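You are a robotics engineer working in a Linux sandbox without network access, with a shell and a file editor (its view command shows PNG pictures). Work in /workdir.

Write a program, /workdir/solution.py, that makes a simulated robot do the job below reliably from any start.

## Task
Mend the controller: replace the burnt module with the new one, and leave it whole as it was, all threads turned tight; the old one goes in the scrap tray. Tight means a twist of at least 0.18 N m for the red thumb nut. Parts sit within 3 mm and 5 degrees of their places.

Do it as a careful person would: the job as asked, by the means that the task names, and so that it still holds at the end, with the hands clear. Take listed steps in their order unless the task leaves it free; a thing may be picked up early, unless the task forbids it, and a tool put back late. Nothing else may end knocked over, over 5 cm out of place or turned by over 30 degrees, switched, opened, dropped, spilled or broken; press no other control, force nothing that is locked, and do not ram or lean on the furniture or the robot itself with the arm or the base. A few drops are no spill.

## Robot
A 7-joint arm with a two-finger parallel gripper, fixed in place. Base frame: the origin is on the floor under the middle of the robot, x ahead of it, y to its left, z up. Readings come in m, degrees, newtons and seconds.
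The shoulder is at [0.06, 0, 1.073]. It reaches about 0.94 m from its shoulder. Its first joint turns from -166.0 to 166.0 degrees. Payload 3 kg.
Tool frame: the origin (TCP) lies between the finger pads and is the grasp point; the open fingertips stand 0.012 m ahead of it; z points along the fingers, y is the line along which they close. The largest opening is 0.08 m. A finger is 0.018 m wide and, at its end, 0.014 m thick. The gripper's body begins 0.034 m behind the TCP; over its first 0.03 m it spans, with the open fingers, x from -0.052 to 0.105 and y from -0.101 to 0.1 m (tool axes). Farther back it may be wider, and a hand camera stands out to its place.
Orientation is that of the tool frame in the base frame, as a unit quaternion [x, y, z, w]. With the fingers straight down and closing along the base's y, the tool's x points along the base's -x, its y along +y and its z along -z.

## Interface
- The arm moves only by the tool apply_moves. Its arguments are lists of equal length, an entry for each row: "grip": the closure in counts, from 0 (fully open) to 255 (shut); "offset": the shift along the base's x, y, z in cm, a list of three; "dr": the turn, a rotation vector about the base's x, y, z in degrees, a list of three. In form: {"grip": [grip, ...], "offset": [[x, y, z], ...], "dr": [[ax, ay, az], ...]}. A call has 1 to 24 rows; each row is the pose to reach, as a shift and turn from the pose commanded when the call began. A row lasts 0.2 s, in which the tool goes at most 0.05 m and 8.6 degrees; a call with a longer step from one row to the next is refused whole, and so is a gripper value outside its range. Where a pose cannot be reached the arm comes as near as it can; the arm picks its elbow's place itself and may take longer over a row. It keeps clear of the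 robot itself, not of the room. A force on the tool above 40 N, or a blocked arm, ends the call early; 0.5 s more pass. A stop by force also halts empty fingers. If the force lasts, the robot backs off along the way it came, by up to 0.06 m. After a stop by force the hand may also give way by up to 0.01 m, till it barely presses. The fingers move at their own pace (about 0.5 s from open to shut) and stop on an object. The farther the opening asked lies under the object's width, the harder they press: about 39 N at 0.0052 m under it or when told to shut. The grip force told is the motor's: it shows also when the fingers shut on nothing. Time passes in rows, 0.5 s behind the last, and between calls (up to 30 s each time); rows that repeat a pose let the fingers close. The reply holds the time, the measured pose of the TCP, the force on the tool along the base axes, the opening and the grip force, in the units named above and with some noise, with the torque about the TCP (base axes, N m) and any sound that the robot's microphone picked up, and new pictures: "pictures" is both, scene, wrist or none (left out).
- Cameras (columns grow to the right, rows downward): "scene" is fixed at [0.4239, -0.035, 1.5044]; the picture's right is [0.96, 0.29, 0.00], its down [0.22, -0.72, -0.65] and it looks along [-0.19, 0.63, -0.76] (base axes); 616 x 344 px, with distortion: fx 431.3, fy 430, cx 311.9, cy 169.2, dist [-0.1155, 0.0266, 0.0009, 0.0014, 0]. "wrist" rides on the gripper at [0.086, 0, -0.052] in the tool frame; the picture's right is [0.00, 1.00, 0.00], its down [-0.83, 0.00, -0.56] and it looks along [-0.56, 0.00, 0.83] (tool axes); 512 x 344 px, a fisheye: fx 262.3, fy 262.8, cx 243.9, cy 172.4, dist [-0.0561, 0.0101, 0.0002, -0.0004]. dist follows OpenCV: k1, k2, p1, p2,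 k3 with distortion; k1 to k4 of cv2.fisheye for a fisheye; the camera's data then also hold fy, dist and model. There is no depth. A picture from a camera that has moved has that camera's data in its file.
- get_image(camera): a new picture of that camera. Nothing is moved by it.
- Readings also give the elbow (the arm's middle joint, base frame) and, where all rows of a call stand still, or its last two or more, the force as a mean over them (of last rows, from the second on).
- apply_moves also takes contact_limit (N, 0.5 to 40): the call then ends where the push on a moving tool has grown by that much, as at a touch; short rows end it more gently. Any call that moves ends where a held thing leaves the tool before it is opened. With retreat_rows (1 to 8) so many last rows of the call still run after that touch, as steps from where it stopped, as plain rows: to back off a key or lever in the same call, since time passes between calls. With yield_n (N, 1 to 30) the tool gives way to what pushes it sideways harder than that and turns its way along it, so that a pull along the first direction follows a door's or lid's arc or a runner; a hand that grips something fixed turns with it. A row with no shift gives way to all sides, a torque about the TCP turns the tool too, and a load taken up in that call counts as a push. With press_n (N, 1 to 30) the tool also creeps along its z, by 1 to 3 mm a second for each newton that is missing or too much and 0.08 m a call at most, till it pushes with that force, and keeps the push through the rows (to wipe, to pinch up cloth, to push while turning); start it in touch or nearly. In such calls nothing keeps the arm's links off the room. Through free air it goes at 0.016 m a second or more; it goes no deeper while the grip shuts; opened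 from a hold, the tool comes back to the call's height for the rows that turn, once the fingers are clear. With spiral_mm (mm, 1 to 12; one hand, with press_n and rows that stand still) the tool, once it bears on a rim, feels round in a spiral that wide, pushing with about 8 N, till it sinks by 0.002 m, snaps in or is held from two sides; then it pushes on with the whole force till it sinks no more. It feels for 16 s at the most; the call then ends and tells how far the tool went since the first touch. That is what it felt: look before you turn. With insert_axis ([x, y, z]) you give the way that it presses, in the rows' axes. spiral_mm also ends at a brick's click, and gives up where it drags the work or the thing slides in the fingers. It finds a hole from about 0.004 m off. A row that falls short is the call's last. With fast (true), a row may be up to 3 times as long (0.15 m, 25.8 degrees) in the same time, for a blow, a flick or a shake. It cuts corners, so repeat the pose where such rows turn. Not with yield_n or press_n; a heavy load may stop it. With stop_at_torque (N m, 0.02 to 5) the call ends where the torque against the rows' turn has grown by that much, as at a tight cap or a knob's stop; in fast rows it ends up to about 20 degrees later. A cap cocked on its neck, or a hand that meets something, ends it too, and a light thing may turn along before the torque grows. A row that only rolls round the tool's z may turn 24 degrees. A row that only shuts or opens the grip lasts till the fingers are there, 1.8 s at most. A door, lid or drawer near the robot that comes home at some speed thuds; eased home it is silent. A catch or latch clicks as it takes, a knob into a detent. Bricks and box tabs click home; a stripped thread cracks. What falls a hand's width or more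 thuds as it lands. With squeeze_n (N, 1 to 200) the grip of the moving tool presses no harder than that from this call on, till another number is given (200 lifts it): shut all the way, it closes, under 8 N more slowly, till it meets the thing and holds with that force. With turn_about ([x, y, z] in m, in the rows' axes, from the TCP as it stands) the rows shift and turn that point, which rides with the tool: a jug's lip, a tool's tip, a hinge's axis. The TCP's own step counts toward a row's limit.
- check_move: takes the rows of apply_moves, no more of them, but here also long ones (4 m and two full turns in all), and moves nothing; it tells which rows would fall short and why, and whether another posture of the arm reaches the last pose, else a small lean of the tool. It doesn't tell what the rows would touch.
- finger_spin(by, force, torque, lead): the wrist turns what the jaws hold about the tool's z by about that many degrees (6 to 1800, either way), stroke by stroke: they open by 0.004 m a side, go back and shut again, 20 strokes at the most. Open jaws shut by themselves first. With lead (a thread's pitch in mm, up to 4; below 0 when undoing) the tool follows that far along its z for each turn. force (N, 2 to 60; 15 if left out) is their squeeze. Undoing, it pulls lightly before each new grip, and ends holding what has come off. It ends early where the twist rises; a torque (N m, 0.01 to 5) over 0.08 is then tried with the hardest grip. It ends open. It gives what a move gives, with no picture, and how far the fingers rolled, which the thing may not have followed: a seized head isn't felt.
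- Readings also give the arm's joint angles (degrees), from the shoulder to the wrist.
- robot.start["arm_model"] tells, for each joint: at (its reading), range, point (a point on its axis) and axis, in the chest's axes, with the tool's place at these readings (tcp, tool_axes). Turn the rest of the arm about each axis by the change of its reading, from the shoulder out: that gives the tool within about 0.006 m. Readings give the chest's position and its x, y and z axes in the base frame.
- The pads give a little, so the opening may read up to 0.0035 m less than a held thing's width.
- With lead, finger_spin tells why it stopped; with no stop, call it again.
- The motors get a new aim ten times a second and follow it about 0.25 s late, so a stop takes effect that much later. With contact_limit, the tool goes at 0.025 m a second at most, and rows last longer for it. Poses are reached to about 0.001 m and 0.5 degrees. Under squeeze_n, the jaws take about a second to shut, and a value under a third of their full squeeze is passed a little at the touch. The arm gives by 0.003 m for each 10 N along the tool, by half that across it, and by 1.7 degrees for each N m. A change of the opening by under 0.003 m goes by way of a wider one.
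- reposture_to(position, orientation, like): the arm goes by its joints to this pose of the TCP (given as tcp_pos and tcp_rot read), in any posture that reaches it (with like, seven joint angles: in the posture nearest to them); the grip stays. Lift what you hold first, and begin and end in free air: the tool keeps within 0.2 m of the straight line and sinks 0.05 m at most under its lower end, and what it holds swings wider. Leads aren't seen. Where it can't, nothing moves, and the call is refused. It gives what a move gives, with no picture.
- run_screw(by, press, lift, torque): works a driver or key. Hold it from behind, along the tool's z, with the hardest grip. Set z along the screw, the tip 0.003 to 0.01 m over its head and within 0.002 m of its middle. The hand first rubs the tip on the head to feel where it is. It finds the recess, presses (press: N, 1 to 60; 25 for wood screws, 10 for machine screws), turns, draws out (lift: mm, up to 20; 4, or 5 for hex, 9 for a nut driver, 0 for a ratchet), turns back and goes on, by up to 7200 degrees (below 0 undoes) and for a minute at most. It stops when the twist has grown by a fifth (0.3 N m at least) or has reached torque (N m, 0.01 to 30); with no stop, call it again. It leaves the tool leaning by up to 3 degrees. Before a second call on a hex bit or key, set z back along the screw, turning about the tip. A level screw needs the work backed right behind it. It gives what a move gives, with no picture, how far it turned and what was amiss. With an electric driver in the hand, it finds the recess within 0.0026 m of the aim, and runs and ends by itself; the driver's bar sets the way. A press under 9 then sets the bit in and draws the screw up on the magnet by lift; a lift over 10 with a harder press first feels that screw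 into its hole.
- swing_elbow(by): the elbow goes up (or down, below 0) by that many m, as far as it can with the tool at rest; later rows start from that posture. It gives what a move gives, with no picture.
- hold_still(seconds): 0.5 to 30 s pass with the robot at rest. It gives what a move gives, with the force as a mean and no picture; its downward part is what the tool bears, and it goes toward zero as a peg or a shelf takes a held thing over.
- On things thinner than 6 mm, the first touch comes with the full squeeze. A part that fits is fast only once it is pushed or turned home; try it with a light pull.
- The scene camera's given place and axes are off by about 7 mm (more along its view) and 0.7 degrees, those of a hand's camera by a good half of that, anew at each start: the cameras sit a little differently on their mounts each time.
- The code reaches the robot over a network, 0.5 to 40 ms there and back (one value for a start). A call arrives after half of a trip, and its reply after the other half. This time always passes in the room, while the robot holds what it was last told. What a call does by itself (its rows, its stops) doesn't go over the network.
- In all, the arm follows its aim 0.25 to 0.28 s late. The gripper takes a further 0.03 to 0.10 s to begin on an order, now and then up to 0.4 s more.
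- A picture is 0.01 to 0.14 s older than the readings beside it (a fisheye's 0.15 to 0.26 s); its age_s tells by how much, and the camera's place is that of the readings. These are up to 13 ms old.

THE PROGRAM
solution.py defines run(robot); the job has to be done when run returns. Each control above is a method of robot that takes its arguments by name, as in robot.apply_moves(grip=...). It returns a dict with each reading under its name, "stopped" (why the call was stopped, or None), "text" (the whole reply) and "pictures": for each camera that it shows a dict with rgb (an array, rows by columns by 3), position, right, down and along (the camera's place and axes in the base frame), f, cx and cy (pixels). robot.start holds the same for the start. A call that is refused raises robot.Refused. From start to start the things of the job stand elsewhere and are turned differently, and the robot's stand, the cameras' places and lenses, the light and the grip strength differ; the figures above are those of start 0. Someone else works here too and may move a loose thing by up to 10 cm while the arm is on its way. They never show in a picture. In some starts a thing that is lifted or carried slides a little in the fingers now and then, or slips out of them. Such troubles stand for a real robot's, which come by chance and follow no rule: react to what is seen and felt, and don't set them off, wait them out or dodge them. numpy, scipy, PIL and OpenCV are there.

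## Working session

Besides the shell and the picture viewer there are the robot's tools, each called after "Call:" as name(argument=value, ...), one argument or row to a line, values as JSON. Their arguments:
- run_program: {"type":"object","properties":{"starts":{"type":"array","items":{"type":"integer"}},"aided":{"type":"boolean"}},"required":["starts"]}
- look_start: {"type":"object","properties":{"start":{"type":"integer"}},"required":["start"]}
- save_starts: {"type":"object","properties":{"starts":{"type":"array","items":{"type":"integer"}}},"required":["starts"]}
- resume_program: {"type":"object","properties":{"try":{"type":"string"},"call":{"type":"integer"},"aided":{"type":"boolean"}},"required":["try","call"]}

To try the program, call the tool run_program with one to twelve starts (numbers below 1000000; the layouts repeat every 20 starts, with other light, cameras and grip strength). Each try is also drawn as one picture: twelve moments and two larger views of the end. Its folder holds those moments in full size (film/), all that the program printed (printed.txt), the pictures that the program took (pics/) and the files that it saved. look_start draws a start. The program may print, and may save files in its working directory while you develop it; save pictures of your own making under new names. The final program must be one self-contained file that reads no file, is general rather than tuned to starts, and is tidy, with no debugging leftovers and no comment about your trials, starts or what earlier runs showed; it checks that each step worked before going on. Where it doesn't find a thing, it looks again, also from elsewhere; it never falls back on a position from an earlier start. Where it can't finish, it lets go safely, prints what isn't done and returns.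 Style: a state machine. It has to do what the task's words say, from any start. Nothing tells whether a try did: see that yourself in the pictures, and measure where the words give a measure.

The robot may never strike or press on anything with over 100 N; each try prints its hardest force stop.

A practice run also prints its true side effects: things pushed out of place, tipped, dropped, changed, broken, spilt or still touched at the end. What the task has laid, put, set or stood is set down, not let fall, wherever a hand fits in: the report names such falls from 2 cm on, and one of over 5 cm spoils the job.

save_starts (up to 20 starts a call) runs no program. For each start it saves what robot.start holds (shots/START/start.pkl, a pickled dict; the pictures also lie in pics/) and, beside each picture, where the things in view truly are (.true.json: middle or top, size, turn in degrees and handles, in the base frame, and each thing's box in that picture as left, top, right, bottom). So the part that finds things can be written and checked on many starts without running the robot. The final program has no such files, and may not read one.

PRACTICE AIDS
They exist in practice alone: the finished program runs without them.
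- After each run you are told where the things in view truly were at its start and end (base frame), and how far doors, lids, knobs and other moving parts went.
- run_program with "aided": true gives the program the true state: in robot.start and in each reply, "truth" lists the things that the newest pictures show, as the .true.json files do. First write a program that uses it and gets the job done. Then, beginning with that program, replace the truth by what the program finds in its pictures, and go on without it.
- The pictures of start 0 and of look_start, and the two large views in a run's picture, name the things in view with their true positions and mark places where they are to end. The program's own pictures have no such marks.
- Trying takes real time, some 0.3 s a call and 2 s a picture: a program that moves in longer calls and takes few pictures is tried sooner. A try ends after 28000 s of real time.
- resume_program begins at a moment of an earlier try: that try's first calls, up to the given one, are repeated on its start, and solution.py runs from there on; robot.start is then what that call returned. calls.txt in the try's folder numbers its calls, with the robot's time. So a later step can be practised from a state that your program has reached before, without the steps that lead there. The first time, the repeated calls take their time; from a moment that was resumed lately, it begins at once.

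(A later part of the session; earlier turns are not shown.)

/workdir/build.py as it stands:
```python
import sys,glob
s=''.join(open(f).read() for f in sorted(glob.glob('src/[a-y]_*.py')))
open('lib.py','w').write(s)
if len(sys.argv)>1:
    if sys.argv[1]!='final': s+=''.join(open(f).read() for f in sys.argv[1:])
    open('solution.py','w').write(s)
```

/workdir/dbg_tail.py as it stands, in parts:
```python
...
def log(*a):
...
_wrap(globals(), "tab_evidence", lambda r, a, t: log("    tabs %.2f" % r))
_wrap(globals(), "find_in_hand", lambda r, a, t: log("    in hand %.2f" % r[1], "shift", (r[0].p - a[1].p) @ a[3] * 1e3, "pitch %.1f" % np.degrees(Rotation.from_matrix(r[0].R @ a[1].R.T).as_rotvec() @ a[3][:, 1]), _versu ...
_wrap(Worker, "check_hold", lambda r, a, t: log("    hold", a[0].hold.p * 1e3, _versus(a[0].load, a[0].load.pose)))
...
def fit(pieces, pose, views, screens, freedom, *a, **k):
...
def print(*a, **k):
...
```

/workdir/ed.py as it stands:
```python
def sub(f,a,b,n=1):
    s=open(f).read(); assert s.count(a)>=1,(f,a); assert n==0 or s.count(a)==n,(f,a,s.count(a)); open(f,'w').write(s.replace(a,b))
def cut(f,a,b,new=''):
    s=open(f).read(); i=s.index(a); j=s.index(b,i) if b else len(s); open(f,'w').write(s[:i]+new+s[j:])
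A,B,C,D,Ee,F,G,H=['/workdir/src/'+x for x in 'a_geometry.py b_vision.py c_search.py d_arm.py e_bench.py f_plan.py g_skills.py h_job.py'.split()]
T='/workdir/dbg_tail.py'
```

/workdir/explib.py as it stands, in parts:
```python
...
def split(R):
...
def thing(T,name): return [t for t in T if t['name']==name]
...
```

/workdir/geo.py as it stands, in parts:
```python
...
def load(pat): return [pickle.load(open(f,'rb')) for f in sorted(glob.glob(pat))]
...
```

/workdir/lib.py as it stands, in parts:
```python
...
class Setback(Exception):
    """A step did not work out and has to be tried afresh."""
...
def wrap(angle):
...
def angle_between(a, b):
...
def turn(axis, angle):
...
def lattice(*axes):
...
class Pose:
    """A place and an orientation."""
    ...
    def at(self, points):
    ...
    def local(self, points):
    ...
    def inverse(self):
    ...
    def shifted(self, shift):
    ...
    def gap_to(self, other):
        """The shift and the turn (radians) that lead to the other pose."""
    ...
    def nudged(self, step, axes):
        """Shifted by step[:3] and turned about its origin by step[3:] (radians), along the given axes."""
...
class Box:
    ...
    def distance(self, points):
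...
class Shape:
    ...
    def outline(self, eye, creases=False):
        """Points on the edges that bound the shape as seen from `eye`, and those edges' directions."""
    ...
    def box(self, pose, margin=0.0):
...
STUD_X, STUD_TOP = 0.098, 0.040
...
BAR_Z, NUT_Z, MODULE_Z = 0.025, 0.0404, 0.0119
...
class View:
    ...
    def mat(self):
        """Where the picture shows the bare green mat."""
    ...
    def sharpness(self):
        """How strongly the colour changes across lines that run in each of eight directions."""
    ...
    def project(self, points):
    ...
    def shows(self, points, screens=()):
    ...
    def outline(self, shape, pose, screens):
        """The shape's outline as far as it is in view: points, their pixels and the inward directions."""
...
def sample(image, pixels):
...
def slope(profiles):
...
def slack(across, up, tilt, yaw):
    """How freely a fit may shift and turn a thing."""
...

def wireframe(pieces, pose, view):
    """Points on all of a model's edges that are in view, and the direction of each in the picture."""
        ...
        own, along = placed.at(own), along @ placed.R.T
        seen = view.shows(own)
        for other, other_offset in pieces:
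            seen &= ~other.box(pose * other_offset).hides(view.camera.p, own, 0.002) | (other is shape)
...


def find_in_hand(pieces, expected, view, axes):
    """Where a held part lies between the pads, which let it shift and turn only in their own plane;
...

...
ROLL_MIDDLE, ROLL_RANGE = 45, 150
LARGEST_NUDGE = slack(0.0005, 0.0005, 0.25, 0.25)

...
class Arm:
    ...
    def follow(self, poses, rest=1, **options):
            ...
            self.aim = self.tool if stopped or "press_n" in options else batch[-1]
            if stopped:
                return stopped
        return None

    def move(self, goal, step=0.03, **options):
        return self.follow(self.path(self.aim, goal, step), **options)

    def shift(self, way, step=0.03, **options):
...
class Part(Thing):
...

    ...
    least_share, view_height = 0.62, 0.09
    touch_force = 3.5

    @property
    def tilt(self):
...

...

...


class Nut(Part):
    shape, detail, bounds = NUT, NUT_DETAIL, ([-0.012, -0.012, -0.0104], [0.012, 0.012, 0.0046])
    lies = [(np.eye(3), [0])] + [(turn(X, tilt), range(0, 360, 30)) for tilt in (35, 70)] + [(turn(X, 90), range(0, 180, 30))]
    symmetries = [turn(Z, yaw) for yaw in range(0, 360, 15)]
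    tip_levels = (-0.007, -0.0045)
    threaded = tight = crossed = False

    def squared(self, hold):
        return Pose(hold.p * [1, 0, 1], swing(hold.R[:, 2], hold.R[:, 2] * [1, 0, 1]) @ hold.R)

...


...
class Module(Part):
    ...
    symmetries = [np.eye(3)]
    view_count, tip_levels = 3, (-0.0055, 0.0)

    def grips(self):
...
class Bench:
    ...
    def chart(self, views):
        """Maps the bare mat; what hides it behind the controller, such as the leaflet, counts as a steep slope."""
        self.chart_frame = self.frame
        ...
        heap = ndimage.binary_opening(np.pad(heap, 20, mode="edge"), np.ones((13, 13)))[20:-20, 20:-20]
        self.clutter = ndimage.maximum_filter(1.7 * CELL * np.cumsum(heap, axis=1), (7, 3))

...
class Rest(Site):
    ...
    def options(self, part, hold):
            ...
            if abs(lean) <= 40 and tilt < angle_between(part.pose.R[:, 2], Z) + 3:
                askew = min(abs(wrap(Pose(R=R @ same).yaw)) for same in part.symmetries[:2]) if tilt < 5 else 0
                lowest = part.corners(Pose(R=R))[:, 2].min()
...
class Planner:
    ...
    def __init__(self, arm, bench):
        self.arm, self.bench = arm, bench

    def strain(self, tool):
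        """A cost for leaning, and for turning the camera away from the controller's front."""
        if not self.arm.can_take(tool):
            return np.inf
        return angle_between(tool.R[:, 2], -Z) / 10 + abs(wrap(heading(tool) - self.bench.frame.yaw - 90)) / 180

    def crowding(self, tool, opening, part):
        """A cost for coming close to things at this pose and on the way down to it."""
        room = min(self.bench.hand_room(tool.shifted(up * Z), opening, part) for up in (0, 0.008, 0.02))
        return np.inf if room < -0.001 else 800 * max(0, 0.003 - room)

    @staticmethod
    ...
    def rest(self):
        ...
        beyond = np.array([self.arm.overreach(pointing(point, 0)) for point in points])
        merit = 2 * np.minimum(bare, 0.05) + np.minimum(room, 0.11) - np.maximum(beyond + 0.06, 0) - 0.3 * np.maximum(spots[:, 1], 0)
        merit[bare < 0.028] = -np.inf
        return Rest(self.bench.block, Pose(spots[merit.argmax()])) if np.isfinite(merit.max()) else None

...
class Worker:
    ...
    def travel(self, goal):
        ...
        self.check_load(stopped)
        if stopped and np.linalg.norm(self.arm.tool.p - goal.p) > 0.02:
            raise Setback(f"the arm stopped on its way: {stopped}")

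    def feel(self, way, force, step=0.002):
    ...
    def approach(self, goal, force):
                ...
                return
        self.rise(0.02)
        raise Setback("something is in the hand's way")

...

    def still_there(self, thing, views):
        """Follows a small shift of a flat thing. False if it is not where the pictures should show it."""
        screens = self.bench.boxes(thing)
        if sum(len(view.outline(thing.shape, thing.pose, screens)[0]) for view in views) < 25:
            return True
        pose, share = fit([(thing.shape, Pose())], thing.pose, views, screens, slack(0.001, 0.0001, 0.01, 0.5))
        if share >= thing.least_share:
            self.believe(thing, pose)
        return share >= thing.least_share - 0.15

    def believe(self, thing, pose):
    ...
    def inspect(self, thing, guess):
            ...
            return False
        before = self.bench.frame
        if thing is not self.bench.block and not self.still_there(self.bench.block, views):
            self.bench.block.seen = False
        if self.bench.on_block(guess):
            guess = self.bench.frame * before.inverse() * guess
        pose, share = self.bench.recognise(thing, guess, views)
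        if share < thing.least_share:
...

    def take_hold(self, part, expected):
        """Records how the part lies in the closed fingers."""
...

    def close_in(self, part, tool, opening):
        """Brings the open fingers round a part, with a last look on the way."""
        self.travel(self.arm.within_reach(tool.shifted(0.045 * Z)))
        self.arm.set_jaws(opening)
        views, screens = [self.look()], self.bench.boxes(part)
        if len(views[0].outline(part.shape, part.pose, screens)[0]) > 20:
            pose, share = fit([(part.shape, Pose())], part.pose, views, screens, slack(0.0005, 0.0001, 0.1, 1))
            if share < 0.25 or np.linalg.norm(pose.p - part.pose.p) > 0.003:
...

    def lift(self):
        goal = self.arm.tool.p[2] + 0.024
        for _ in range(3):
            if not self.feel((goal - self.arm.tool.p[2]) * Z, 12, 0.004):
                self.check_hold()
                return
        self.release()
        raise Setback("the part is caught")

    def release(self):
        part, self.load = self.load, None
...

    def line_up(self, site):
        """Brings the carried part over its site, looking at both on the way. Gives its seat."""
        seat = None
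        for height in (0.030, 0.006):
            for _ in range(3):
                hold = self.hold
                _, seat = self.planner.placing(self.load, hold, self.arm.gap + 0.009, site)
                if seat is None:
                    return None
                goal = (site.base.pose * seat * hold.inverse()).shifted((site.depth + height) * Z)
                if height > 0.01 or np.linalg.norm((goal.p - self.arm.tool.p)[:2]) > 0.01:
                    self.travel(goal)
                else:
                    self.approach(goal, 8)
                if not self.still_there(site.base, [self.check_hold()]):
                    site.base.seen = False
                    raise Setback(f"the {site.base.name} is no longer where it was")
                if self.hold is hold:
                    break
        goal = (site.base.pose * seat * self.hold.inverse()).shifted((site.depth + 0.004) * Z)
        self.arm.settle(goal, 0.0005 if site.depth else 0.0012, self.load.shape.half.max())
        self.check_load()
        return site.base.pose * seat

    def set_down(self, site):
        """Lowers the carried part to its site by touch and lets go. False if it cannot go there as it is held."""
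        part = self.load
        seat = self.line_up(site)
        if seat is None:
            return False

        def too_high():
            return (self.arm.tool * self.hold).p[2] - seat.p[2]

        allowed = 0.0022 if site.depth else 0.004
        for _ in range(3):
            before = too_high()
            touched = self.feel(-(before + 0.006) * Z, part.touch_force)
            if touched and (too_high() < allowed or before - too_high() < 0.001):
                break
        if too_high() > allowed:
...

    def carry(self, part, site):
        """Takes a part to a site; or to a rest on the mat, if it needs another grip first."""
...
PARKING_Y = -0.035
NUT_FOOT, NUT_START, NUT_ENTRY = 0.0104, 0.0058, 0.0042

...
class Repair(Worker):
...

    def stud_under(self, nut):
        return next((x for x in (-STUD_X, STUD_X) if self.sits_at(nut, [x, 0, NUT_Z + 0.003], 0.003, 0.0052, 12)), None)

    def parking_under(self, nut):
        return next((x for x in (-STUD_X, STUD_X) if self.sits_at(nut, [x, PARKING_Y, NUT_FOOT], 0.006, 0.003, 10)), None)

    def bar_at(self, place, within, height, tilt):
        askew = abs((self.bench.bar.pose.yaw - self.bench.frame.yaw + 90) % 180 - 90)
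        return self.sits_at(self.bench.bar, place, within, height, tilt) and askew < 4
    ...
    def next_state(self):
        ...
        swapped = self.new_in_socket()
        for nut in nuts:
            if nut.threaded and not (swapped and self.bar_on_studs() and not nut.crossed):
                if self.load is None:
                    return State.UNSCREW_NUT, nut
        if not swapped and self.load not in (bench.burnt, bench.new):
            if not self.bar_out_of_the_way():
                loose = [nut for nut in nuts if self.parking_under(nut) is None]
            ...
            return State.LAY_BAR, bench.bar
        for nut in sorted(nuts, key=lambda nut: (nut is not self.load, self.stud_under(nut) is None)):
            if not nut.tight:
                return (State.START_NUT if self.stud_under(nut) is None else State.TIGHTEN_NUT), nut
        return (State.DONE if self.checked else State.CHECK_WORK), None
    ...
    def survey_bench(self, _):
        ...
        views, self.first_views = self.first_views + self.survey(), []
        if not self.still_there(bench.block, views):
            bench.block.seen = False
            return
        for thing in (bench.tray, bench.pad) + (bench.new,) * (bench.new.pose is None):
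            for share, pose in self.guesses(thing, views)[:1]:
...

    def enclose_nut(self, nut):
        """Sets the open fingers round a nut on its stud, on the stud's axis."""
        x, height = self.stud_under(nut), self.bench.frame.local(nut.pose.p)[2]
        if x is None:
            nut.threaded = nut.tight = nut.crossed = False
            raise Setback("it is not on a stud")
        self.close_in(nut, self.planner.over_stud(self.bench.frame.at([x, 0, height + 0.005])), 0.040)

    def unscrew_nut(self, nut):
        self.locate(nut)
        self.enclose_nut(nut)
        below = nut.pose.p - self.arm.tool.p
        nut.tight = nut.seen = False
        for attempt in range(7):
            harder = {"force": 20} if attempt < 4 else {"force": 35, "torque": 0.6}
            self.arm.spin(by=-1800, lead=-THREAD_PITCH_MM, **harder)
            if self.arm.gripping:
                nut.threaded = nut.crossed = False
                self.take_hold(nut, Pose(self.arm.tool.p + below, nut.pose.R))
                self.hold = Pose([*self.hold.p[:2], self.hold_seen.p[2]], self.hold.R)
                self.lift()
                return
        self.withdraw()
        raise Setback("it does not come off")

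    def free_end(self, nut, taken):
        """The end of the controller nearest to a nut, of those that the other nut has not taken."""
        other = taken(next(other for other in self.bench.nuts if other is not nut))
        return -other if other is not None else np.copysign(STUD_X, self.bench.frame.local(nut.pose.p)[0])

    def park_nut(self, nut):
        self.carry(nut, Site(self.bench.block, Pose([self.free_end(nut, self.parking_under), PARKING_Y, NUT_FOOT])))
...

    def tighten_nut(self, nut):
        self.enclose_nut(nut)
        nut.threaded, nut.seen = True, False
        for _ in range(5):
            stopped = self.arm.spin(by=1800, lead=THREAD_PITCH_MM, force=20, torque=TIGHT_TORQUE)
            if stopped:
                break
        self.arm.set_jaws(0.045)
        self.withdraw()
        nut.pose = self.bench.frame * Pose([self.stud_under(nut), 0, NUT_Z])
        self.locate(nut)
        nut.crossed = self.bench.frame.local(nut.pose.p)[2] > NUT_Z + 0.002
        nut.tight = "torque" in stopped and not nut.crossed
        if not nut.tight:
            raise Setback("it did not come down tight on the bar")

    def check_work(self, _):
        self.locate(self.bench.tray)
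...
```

```bash
cd /workdir && cat > w4.py <<'EOF'
from ih import *
rows=[]
for d in sorted(glob.glob('runs/010*')):
    L=open(d+'/log.txt').read().split('\n'); st=None; n=None
    for i,l in enumerate(L):
        if l.startswith('STATE'): st=l.split()[2]
        m=re.match(r'\s+pic (\d+)',l)
        if m: n=int(m.group(1))
        if l.startswith('  release') and st in('START_NUT','FIT_MODULE','LAY_BAR'):
            P=P_(d[5:],n); b=bench_(P); T=tool(P); tb=true_(P,'heater controller block',dz=0.003)
            name={'START_NUT':'red thumb nut','FIT_MODULE':'new module','LAY_BAR':'clamp bar'}[st]
            tp=true_(P,name,T.p)
            part=min(b.parts,key=lambda p:np.linalg.norm(p.pose.p-tp.p))
            if not b.on_block(tp) or tb is None: continue
            if abs(wrap(tb.yaw-b.frame.yaw))>90: tb=tb*Pose(R=turn(Z,180))
            x=b.frame.local(tp.p)[0]; xs=min((-.098,-.05,0,.05,.098),key=lambda s:abs(s-x))
            eb=(b.frame.at([xs,0,0])-tb.at([xs,0,0]))@b.frame.R*1e3; ep=(part.pose.p-tp.p)@b.frame.R*1e3
            rows.append((st,np.r_[eb[:2],ep[:2],eb[:2]-ep[:2]]))
            if st!='LAY_BAR': print(d[14:],st,'x %.0f'%(xs*1e3),'site err',eb[:2].round(1),'hold err',ep[:2].round(1),'net',(eb-ep)[:2].round(1),'yaw %.0f'%wrap(heading(T)-b.frame.yaw-90))
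for s in ('START_NUT','FIT_MODULE','LAY_BAR'):
    A=np.array([r for k,r in rows if k==s]); print(s,np.median(A,0),1.48*np.median(abs(A-np.median(A,0)),0))
EOF
python w4.py
```

```text
1017 FIT_MODULE x 0 site err [-0.1 -0.3] hold err [-0.1  0.9] net [ 0.  -1.2] yaw -180
1017 START_NUT x -98 site err [-0.3  0.9] hold err [-0.7 -0.5] net [0.4 1.5] yaw 1
1017 START_NUT x 98 site err [-0.9  0.4] hold err [0.4 0.4] net [-1.3 -0. ] yaw -2
103 FIT_MODULE x 0 site err [0.5 0.8] hold err [-0.4 -0.6] net [0.9 1.4] yaw 0
103 START_NUT x -98 site err [0.9 0.4] hold err [-0.6  0.7] net [ 1.5 -0.4] yaw 1
103 START_NUT x 98 site err [0. 1.] hold err [0.4 0.5] net [-0.4  0.6] yaw -3
1120 FIT_MODULE x 0 site err [ 0. -0.] hold err [0.6 0.7] net [-0.6 -0.8] yaw 0
1120 START_NUT x -98 site err [-0.2  0.4] hold err [0.  0.3] net [-0.3  0.1] yaw -1
1120 START_NUT x 98 site err [-0.2  0.7] hold err [ 0.2 -0.5] net [-0.5  1.2] yaw 6
1221 FIT_MODULE x 0 site err [1.6 0.7] hold err [0.2 0.8] net [ 1.4 -0.1] yaw -0
1221 START_NUT x -98 site err [1.5 1. ] hold err [-0.3  0.3] net [1.9 0.7] yaw 0
1221 START_NUT x 98 site err [0.4 0.2] hold err [ 0.2 -0.3] net [0.2 0.4] yaw -2
204 FIT_MODULE x 0 site err [1.3 0.6] hold err [ 0.4 -0.3] net [0.9 0.8] yaw -0
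204 START_NUT x -98 site err [-0.2  0.7] hold err [-0.2  0. ] net [0.  0.7] yaw 4
306 FIT_MODULE x 0 site err [-0.8  1.4] hold err [ 0.6 -0.1] net [-1.4  1.4] yaw 0
306 START_NUT x -98 site err [-0.1  0.2] hold err [-0.2 -0.3] net [0.  0.5] yaw 7
306 START_NUT x 98 site err [-0.8  0.7] hold err [-0.  -0.1] net [-0.7  0.8] yaw 2
407 FIT_MODULE x 0 site err [-1.   0.2] hold err [-0.3 -0.3] net [-0.7  0.5] yaw 0
407 START_NUT x -98 site err [0.  1.6] hold err [ 0.4 -0.2] net [-0.4  1.7] yaw -2
407 START_NUT x 98 site err [-0.4 -0.1] hold err [-0.  -0.1] net [-0.4  0. ] yaw -2
508 FIT_MODULE x 0 site err [0.4 0.1] hold err [ 0.1 -0.4] net [0.3 0.5] yaw 0
508 START_NUT x -98 site err [-0.3 -0.1] hold err [0.3 0.3] net [-0.6 -0.4] yaw 5
508 START_NUT x 98 site err [-0.8  0.2] hold err [-0.2  0.2] net [-0.6  0. ] yaw 4
609 FIT_MODULE x 0 site err [-0.2  0.9] hold err [-0.3  2. ] net [ 0.1 -1.2] yaw -0
609 START_NUT x -98 site err [-0.3  0.7] hold err [0.3 0.5] net [-0.6  0.2] yaw -5
609 START_NUT x 98 site err [0.3 2. ] hold err [0.1 0.5] net [0.2 1.5] yaw -5
712 FIT_MODULE x 0 site err [-0.4  1.6] hold err [0.1 0.5] net [-0.5  1.1] yaw -0
815 FIT_MODULE x 0 site err [ 1.4 -1.1] hold err [0.1 0.8] net [ 1.3 -1.9] yaw 180
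815 START_NUT x -98 site err [0.1 0.3] hold err [ 0.3 -0.3] net [-0.2  0.7] yaw 2
815 START_NUT x 98 site err [-0.8 -1.2] hold err [0.1 0.1] net [-0.9 -1.2] yaw -0
916 FIT_MODULE x 0 site err [-1.7  0.3] hold err [-0.3  4.3] net [-1.4 -3.9] yaw 0
916 START_NUT x -98 site err [-0.7  0.2] hold err [-0.1  0.9] net [-0.6 -0.7] yaw -7
916 START_NUT x 98 site err [-0.8  1.2] hold err [-0.2 -0.2] net [-0.6  1.4] yaw 7
START_NUT [-0.25  0.39  0.04  0.07 -0.4   0.51] [0.55 0.47 0.35 0.45 0.36 0.74]
FIT_MODULE [-0.03  0.46  0.07  0.64  0.05  0.2 ] [0.93 0.55 0.51 1.21 1.15 1.59]
LAY_BAR [-0.66  0.09  0.01  0.05 -0.1   0.26] [0.69 0.55 0.62 0.22 0.7  0.61]
```

```bash
cd /workdir && cp -r src src_010 && python - <<'EOF'
from ed import *
# ---- in-hand search
sub(C,'def wireframe(pieces, pose, view):','def wireframe(pieces, pose, view, screens=()):')
sub(C,'        seen = view.shows(own)\n','        seen = view.shows(own, screens)\n')
cut(C,'def find_in_hand(',None,'''def find_in_hand(part, expected, view, screens, axes):
    """Where a held part lies between the pads, which let it shift and turn only in their own plane;
    and how well its edges and its colour match there."""
    screens = [box for box in screens if box.distance(expected.p) < 0.04]

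    def strengths(pose, shifts):
        points, directions = wireframe(part.detail, pose, view, screens)
        pixels = view.project(points + shifts[:, None])
        total = sum((sample(view.sharpness[k], pixels[:, directions == k]).sum(1) for k in set(directions)), np.zeros(len(shifts)))
        total /= max(len(points), 30)
        rim, _, inward = view.outline(part.shape, pose, screens)
        if part.colourful and len(rim):
            pixels, image = view.project(rim + shifts[:, None]), view.image(part.shape)
            contrast = sample(image, pixels + 3 * inward) - sample(image, pixels - 3 * inward)
            total += 0.5 * np.clip(contrast, -0.3, 0.3).sum(1) / max(len(rim), 15)
        return total

    def search(pose, spans, step, pitches):
        shifts = step * lattice(*(np.arange(-span, span + 1) for span in spans)) @ axes.T
        tries = [Pose(pose.p, turn(axes[:, 1], pitch) @ pose.R) for pitch in pitches]
        scores = np.array([strengths(turned, shifts) for turned in tries])
        scores -= 3 * np.linalg.norm(pose.p + shifts - expected.p, axis=1)
        scores -= 0.002 * np.array([[angle_between(turned.R[:, 2], expected.R[:, 2])] for turned in tries])
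        i, j = np.unravel_index(scores.argmax(), scores.shape)
        return tries[i].shifted(shifts[j]), scores[i, j]

    def polish(pose):
        for _ in range(2):
            pose, score = search(pose, (4, 1, 4), 0.00025, np.arange(-1.5, 1.6, 0.5))
        return pose, score

    near = polish(search(expected, (2, 3, 2), 0.0005, [0])[0])
    far = polish(search(near[0], (17, 0, 17), 0.0007, np.arange(-30, 31, 2))[0])
    return far if far[1] > near[1] + 0.02 else near
''')
# ---- arm
sub(D,'LARGEST_NUDGE = slack(0.0005, 0.0005, 0.25, 0.25)','USUAL_MISS, LARGEST_NUDGE = slack(0.0012, 0.0012, 0.8, 0.8), slack(0.0005, 0.0005, 0.25, 0.25)')
sub(D,'''            if stopped:
                return stopped
        return None
''','''            if stopped:
                return stopped
        if "contact_limit" in options:
            miss = self.aim.gap_to(self.tool)
            self.aim = self.aim.nudged(miss - np.clip(miss, -USUAL_MISS, USUAL_MISS), np.eye(3))
        return None
''')
# ---- things
sub(Ee,'''    touch_force = 3.5

''','''    touch_force, colourful = 3.5, True

''')
sub(Ee,'''    lies = [(np.eye(3), [0])] + [(turn(X, tilt), range(0, 360, 30)) for tilt in (35, 70)] + [(turn(X, 90), range(0, 180, 30))]
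''','')
sub(Ee,'''    threaded = tight = crossed = False

''','''    threaded = tight = False

    @property
    def lies(self):
        tipped = [(turn(X, tilt), range(0, 360, 30)) for tilt in (35, 70)] + [(turn(X, 90), range(0, 180, 30))]
        return [(np.eye(3), [0])] + ([] if self.threaded else tipped)

    @property
    def freedom(self):
        return slack(0.005, 0.004, 0.5 if self.threaded else 8, 10)

''')
sub(Ee,'''    view_count, tip_levels = 3, (-0.0055, 0.0)
''','''    view_count, tip_levels, colourful = 3, (-0.0055, 0.0), False
''')
sub(Ee,'''        """Maps the bare mat; what hides it behind the controller, such as the leaflet, counts as a steep slope."""''',
'''        """Maps the bare mat. What hides it at the back counts as a steep slope behind the controller,
        where the leaflet leans, and as a wall farther out."""''')
sub(Ee,'''        self.clutter = ndimage.maximum_filter(1.7 * CELL * np.cumsum(heap, axis=1), (7, 3))''',
'''        steepness = np.where(np.abs(MAP_X) < 0.25, 1.7, 5.0)[:, None]
        self.clutter = ndimage.maximum_filter(steepness * CELL * np.cumsum(heap, axis=1), (7, 3))''')
# ---- planning
sub(F,"for same in part.symmetries[:2]) if tilt < 5 else 0","for same in part.symmetries) if tilt < 5 else 0")
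sub(F,'''        self.arm, self.bench = arm, bench

    def strain(self, tool):
        """A cost for leaning, and for turning the camera away from the controller's front."""
        if not self.arm.can_take(tool):
            return np.inf
        return angle_between(tool.R[:, 2], -Z) / 10 + abs(wrap(heading(tool) - self.bench.frame.yaw - 90)) / 180
''','''        self.arm, self.bench = arm, bench
        self.shunned = []

    def strain(self, tool):
        """A cost for leaning, for stretching, for turning the camera away from the controller's front,
        and for coming near a pose that has led to trouble."""
        if not self.arm.can_take(tool):
            return np.inf
        gaps = [tool.gap_to(other) for other in self.shunned]
        troubles = sum(np.linalg.norm(gap[:3]) < 0.05 and np.linalg.norm(gap[3:]) < 0.5 for gap in gaps)
        return (angle_between(tool.R[:, 2], -Z) / 10 + 200 * max(0, self.arm.overreach(tool) + 0.008)
                + abs(wrap(heading(tool) - self.bench.frame.yaw - 90)) / 180 + 1.5 * troubles)
''')
sub(F,'''        merit = 2 * np.minimum(bare, 0.05) + np.minimum(room, 0.11) - np.maximum(beyond + 0.06, 0) - 0.3 * np.maximum(spots[:, 1], 0)
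''','''        merit = 2 * np.minimum(bare, 0.05) + np.minimum(room, 0.11) - np.maximum(beyond + 0.06, 0)
        merit -= 0.4 * np.maximum(spots[:, 1] + 0.08, 0) + 0.5 * np.maximum(np.abs(spots[:, 0]) - 0.2, 0)
''')
# ---- skills
sub(G,'''        if stopped and np.linalg.norm(self.arm.tool.p - goal.p) > 0.02:
            raise''','''        if stopped and np.linalg.norm(self.arm.tool.p - goal.p) > 0.02:
            self.planner.shunned.append(goal)
            raise''')
sub(G,'''        self.rise(0.02)
        raise Setback("something is in the hand's way")''','''        self.planner.shunned.append(goal)
        self.rise(0.02)
        raise Setback("something is in the hand's way")''')
cut(G,'    def take_hold(self','    def close_in(self','''    def hold_in_view(self, expected):
        """How the held part lies in the fingers in a new picture, and that picture."""
        tool, view = self.arm.tool, self.look()
        seen, strength = find_in_hand(self.load, tool * expected, view, self.bench.boxes(self.load), tool.R)
        return (tool.inverse() * seen if strength > 0.3 else expected), view

    def take_hold(self, part, expected):
        """Records how the part lies in the closed fingers."""
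        self.load, self.hold = part, part.squared(self.arm.tool.inverse() * expected)
        self.hold_seen, _ = self.hold_in_view(self.hold)
        if np.linalg.norm(self.hold_seen.p - self.hold.p) > 0.004 or angle_between(self.hold_seen.R[:, 2], self.hold.R[:, 2]) > 4:
            self.hold = self.hold_seen

    def check_hold(self):
        """Follows a slide in the fingers, if a second picture from higher up bears it out. Gives the last picture."""
        for second in (False, True):
            if second:
                self.rise(0.015)
            seen, view = self.hold_in_view(self.hold_seen)
            shift = (seen.p - self.hold_seen.p) * [1, 0, 1]
            if np.linalg.norm(shift) < 0.0013 and angle_between(seen.R[:, 2], self.hold_seen.R[:, 2]) < 2.6:
                return view
        self.hold, self.hold_seen = Pose(self.hold.p + shift, seen.R @ self.hold_seen.R.T @ self.hold.R), seen
        self.check_load()
        return view

''')
sub(G,'''            self.arm.set_jaws(opening)
            raise Setback(f"the fingers did not close on the {part.name}")''','''            self.arm.set_jaws(opening)
            self.planner.shunned.append(tool)
            part.seen = False
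            raise Setback(f"the fingers did not close on the {part.name}")''')
cut(G,'    def lift(self):','    def release(self):','''    def lift(self):
        if self.feel(0.024 * Z, self.load.touch_force + 4, 0.004):
            self.arm.shift(-0.003 * Z, 0.002, contact_limit=15)
            self.planner.shunned.append(self.arm.tool)
            self.bench.block.seen = False
            raise Setback(f"the {self.release().name} is caught")
        self.check_hold()

''')
cut(G,'    def line_up(self','    def carry(self','''    def line_up(self, site):
        """Brings the carried part close over its site, looking at both on the way. Gives its seat, or None."""
        def over(height):
            return (site.base.pose * seat * self.hold.inverse()).shifted((site.depth + height) * Z)

        def follow_base(view):
            if not self.still_there(site.base, [view]):
                site.base.seen = False
                raise Setback(f"the {site.base.name} is no longer where it was")

        for _ in range(3):
            hold = self.hold
            _, seat = self.planner.placing(self.load, hold, self.arm.gap + 0.009, site)
            if seat is None:
                return None
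            self.travel(over(0.030))
            follow_base(self.check_hold())
            if self.hold is hold:
                break
        self.approach(over(0.006), 8)
        follow_base(self.look())
        self.arm.settle(over(0.004), 0.0005 if site.depth else 0.0012, self.load.shape.half.max())
        self.check_load()
        return site.base.pose * seat

    def lower(self, site, seat, allowed):
        """Lowers the carried part by touch, and works it in if it sticks. Tells whether it came down far enough."""
        def too_high():
            return (self.arm.tool * self.hold).p[2] - seat.p[2]

        for _ in range(3):
            before = too_high()
            touched = self.feel(-(before + 0.006) * Z, self.load.touch_force)
            if touched and (too_high() < allowed or before - too_high() < 0.001):
                break
        if site.depth and too_high() > allowed:
            self.arm.press_down(6)
        if site.depth and too_high() > max(allowed, site.depth - 0.003):
            self.arm.press_down(6, spiral_mm=4)
        self.check_load()
        return too_high() < allowed + 0.001

    def set_down(self, site):
        """Sets the carried part down at its site and lets go. False if it cannot go there as it is held."""
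        for allowed in (0.0022, 0.0022) if site.depth else (0.004, 0.008, 0.013):
            seat = self.line_up(site)
            if seat is None:
                return False
            if self.lower(site, seat, allowed):
                self.release()
                return True
            self.rise(0.02)
        return False

''')
# ---- job
sub(H,'''    def stud_under(self, nut):
        return next((x for x in (-STUD_X, STUD_X) if self.sits_at(nut, [x, 0, NUT_Z + 0.003], 0.003, 0.0052, 12)), None)
''','''    def stud_under(self, nut):
        within, height = (0.008, 0.008) if nut.threaded else (0.003, 0.0052)
        return next((x for x in (-STUD_X, STUD_X) if self.sits_at(nut, [x, 0, NUT_Z + 0.003], within, height, 12)), None)

    def crossed(self, nut):
        """Whether a nut has run tight before reaching the bar."""
        return nut.tight and self.bench.frame.local(nut.pose.p)[2] > NUT_Z + 0.0025
''')
sub(H,'''        for nut in nuts:
            if nut.threaded and not (swapped and self.bar_on_studs() and not nut.crossed):
                if self.load is None:
                    return State.UNSCREW_NUT, nut
''','''        for nut in nuts:
            if self.stud_under(nut) is None:
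                nut.threaded = nut.tight = False
            if nut.threaded and self.load is None and (self.crossed(nut) or not (swapped and self.bar_on_studs())):
                return State.UNSCREW_NUT, nut
''')
cut(H,'    def enclose_nut(self','    def free_end(self','''    def enclose_nut(self, nut):
        """Sets the open fingers round a nut on its stud, on the stud's axis."""
        x, height = self.stud_under(nut), self.bench.frame.local(nut.pose.p)[2]
        if x is None or not self.bench.block.seen:
            raise Setback("it is not on its stud")
        self.close_in(nut, self.planner.over_stud(self.bench.frame.at([x, 0, max(height, NUT_Z) + 0.005])), 0.040)

    def unscrew_nut(self, nut):
        self.locate(nut)
        self.enclose_nut(nut)
        below = nut.pose.p - self.arm.tool.p
        nut.tight = nut.seen = False
        for attempt in range(7):
            harder = {"force": 20} if attempt < 4 else {"force": 35, "torque": 0.6}
            self.arm.spin(by=-1800, lead=-THREAD_PITCH_MM, **harder)
            if self.arm.gripping:
                nut.threaded = False
                self.take_hold(nut, Pose(self.arm.tool.p + below, nut.pose.R))
                self.hold = Pose([*self.hold.p[:2], self.hold_seen.p[2]], self.hold.R)
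                self.lift()
                return
            if self.arm.tool.p[2] > self.bench.frame.p[2] + NUT_GRIP_Z + 0.002:
                self.move_to_height(NUT_GRIP_Z)
        self.withdraw()
        self.bench.block.seen = False
        raise Setback("it does not come off")

    def move_to_height(self, height):
        self.arm.shift((self.bench.frame.p[2] + height - self.arm.tool.p[2]) * Z, 0.002, contact_limit=6)

''')
cut(H,'    def tighten_nut(self','    def check_work(self','''    def tighten_nut(self, nut):
        self.enclose_nut(nut)
        nut.pose = self.bench.frame * Pose([self.stud_under(nut), 0, NUT_Z])
        nut.threaded, nut.seen, self.bench.block.seen = True, False, False
        for _ in range(5):
            self.move_to_height(NUT_GRIP_Z)
            stopped = self.arm.spin(by=1800, lead=THREAD_PITCH_MM, force=20, torque=TIGHT_TORQUE)
            if stopped:
                break
        nut.tight = "torque" in stopped
        self.arm.set_jaws(0.045)
        self.withdraw()
        if not nut.tight:
            raise Setback("it did not come down tight on the bar")

''')
sub(H,"NUT_FOOT, NUT_START, NUT_ENTRY = 0.0104, 0.0058, 0.0042","NUT_FOOT, NUT_START, NUT_ENTRY, NUT_GRIP_Z = 0.0104, 0.0058, 0.0042, 0.0505")
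sub(T,'''"shift", (r[0].p - a[1].p) @ a[3] * 1e3, "pitch %.1f" % np.degrees(Rotation.from_matrix(r[0].R @ a[1].R.T).as_rotvec() @ a[3][:, 1])''','''"shift", (r[0].p - a[1].p) @ a[4] * 1e3, "pitch %.1f" % np.degrees(Rotation.from_matrix(r[0].R @ a[1].R.T).as_rotvec() @ a[4][:, 1])''')
EOF
python build.py dbg_tail.py && python -c "import solution" && grep -n "crossed" src/*.py
```

```text
src/h_job.py:69:    def crossed(self, nut):
src/h_job.py:109:            if nut.threaded and self.load is None and (self.crossed(nut) or not (swapped and self.bar_on_studs())):
```

```bash
cd /workdir && grep -c "FIND_THING controller" runs/010*/log.txt | tr '\n' ' '; python - <<'EOF'
from ed import *
sub(G,"self.feel(0.024 * Z, self.load.touch_force + 4, 0.004)","self.feel(0.024 * Z, 12, 0.004)")
sub(H,'''            if self.stud_under(nut) is None:
                nut.threaded = nut.tight = False
            if nut.threaded''','''            nut.threaded = self.stud_under(nut) is not None
            nut.tight &= nut.threaded
            if nut.threaded''')
sub(H,'''        for nut in sorted(nuts, key=lambda nut: (nut is not self.load, self.stud_under(nut) is None)):
            if not nut.tight:
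                return (State.START_NUT if self.stud_under(nut) is None else State.TIGHTEN_NUT), nut''','''        for nut in sorted(nuts, key=lambda nut: (nut is not self.load, not nut.threaded)):
            if not nut.tight:
                return (State.TIGHTEN_NUT if nut.threaded else State.START_NUT), nut''')
sub(H,"nut.threaded, nut.seen, self.bench.block.seen = True, False, False","nut.seen = self.bench.block.seen = False")
sub(H,'''        if x is None or not self.bench.block.seen:''','''        if x is None:''')
sub(G,'''        before = self.bench.frame
        if thing is not self.bench.block and not self.still_there(self.bench.block, views):
            self.bench.block.seen = False
        if self.bench.on_block(guess):
            guess = self.bench.frame * before.inverse() * guess
''','''        if thing is not self.bench.block and self.bench.on_block(guess):
            on_block = self.bench.frame.inverse() * guess
            self.follow_base(self.bench.block, views)
            guess = self.bench.frame * on_block
''')
sub(G,'''    def still_there(self, thing, views):
        """Follows a small shift of a flat thing. False if it is not where the pictures should show it."""
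        screens = self.bench.boxes(thing)
        if sum(len(view.outline(thing.shape, thing.pose, screens)[0]) for view in views) < 25:
            return True
        pose, share = fit([(thing.shape, Pose())], thing.pose, views, screens, slack(0.001, 0.0001, 0.01, 0.5))
        if share >= thing.least_share:
            self.believe(thing, pose)
        return share >= thing.least_share - 0.15
''','''    def follow_base(self, base, views):
        """Follows a small shift of the controller or the tray, and notices a large one."""
        screens = self.bench.boxes(base)
        if sum(len(view.outline(base.shape, base.pose, screens)[0]) for view in views) < 25:
            return
        pose, share = fit([(base.shape, Pose())], base.pose, views, screens, slack(0.001, 0.0001, 0.01, 0.5))
        if share >= base.least_share:
            self.believe(base, pose)
        elif share < base.least_share - 0.15:
            base.seen = False
            raise Setback(f"the {base.name} is no longer where it was")
''')
sub(G,'''        def follow_base(view):
            if not self.still_there(site.base, [view]):
                site.base.seen = False
                raise Setback(f"the {site.base.name} is no longer where it was")

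''','')
sub(G,"follow_base(self.check_hold())","self.follow_base(site.base, [self.check_hold()])")
sub(G,"follow_base(self.look())","self.follow_base(site.base, [self.look()])")
sub(H,'''        if not self.still_there(bench.block, views):
            bench.block.seen = False
            return
''','''        self.follow_base(bench.block, views)
''')
EOF
python build.py dbg_tail.py && python -c "import solution" && grep -n "still_there" src/*.py dbg_tail.py; grep -h refit runs/010*/log.txt | grep "230" | awk '{print $2}' | sort -n | head -30 | tr '\n' ' '
```

```text
runs/010_start1017/log.txt:0 runs/010_start103/log.txt:0 runs/010_start1120/log.txt:6 runs/010_start1221/log.txt:0 runs/010_start204/log.txt:1 runs/010_start306/log.txt:0 runs/010_start407/log.txt:0 runs/010_start508/log.txt:0 runs/010_start609/log.txt:0 runs/010_start712/log.txt:0 runs/010_start815/log.txt:0 runs/010_start916/log.txt:0 0.04 0.15 0.17 0.46 0.47 0.47 0.50 0.50 0.50 0.51 0.53 0.55 0.55 0.56 0.61 0.62 0.63 0.64 0.64 0.65 0.65 0.65 0.66 0.66 0.67 0.67 0.67 0.68 0.68 0.68 
```

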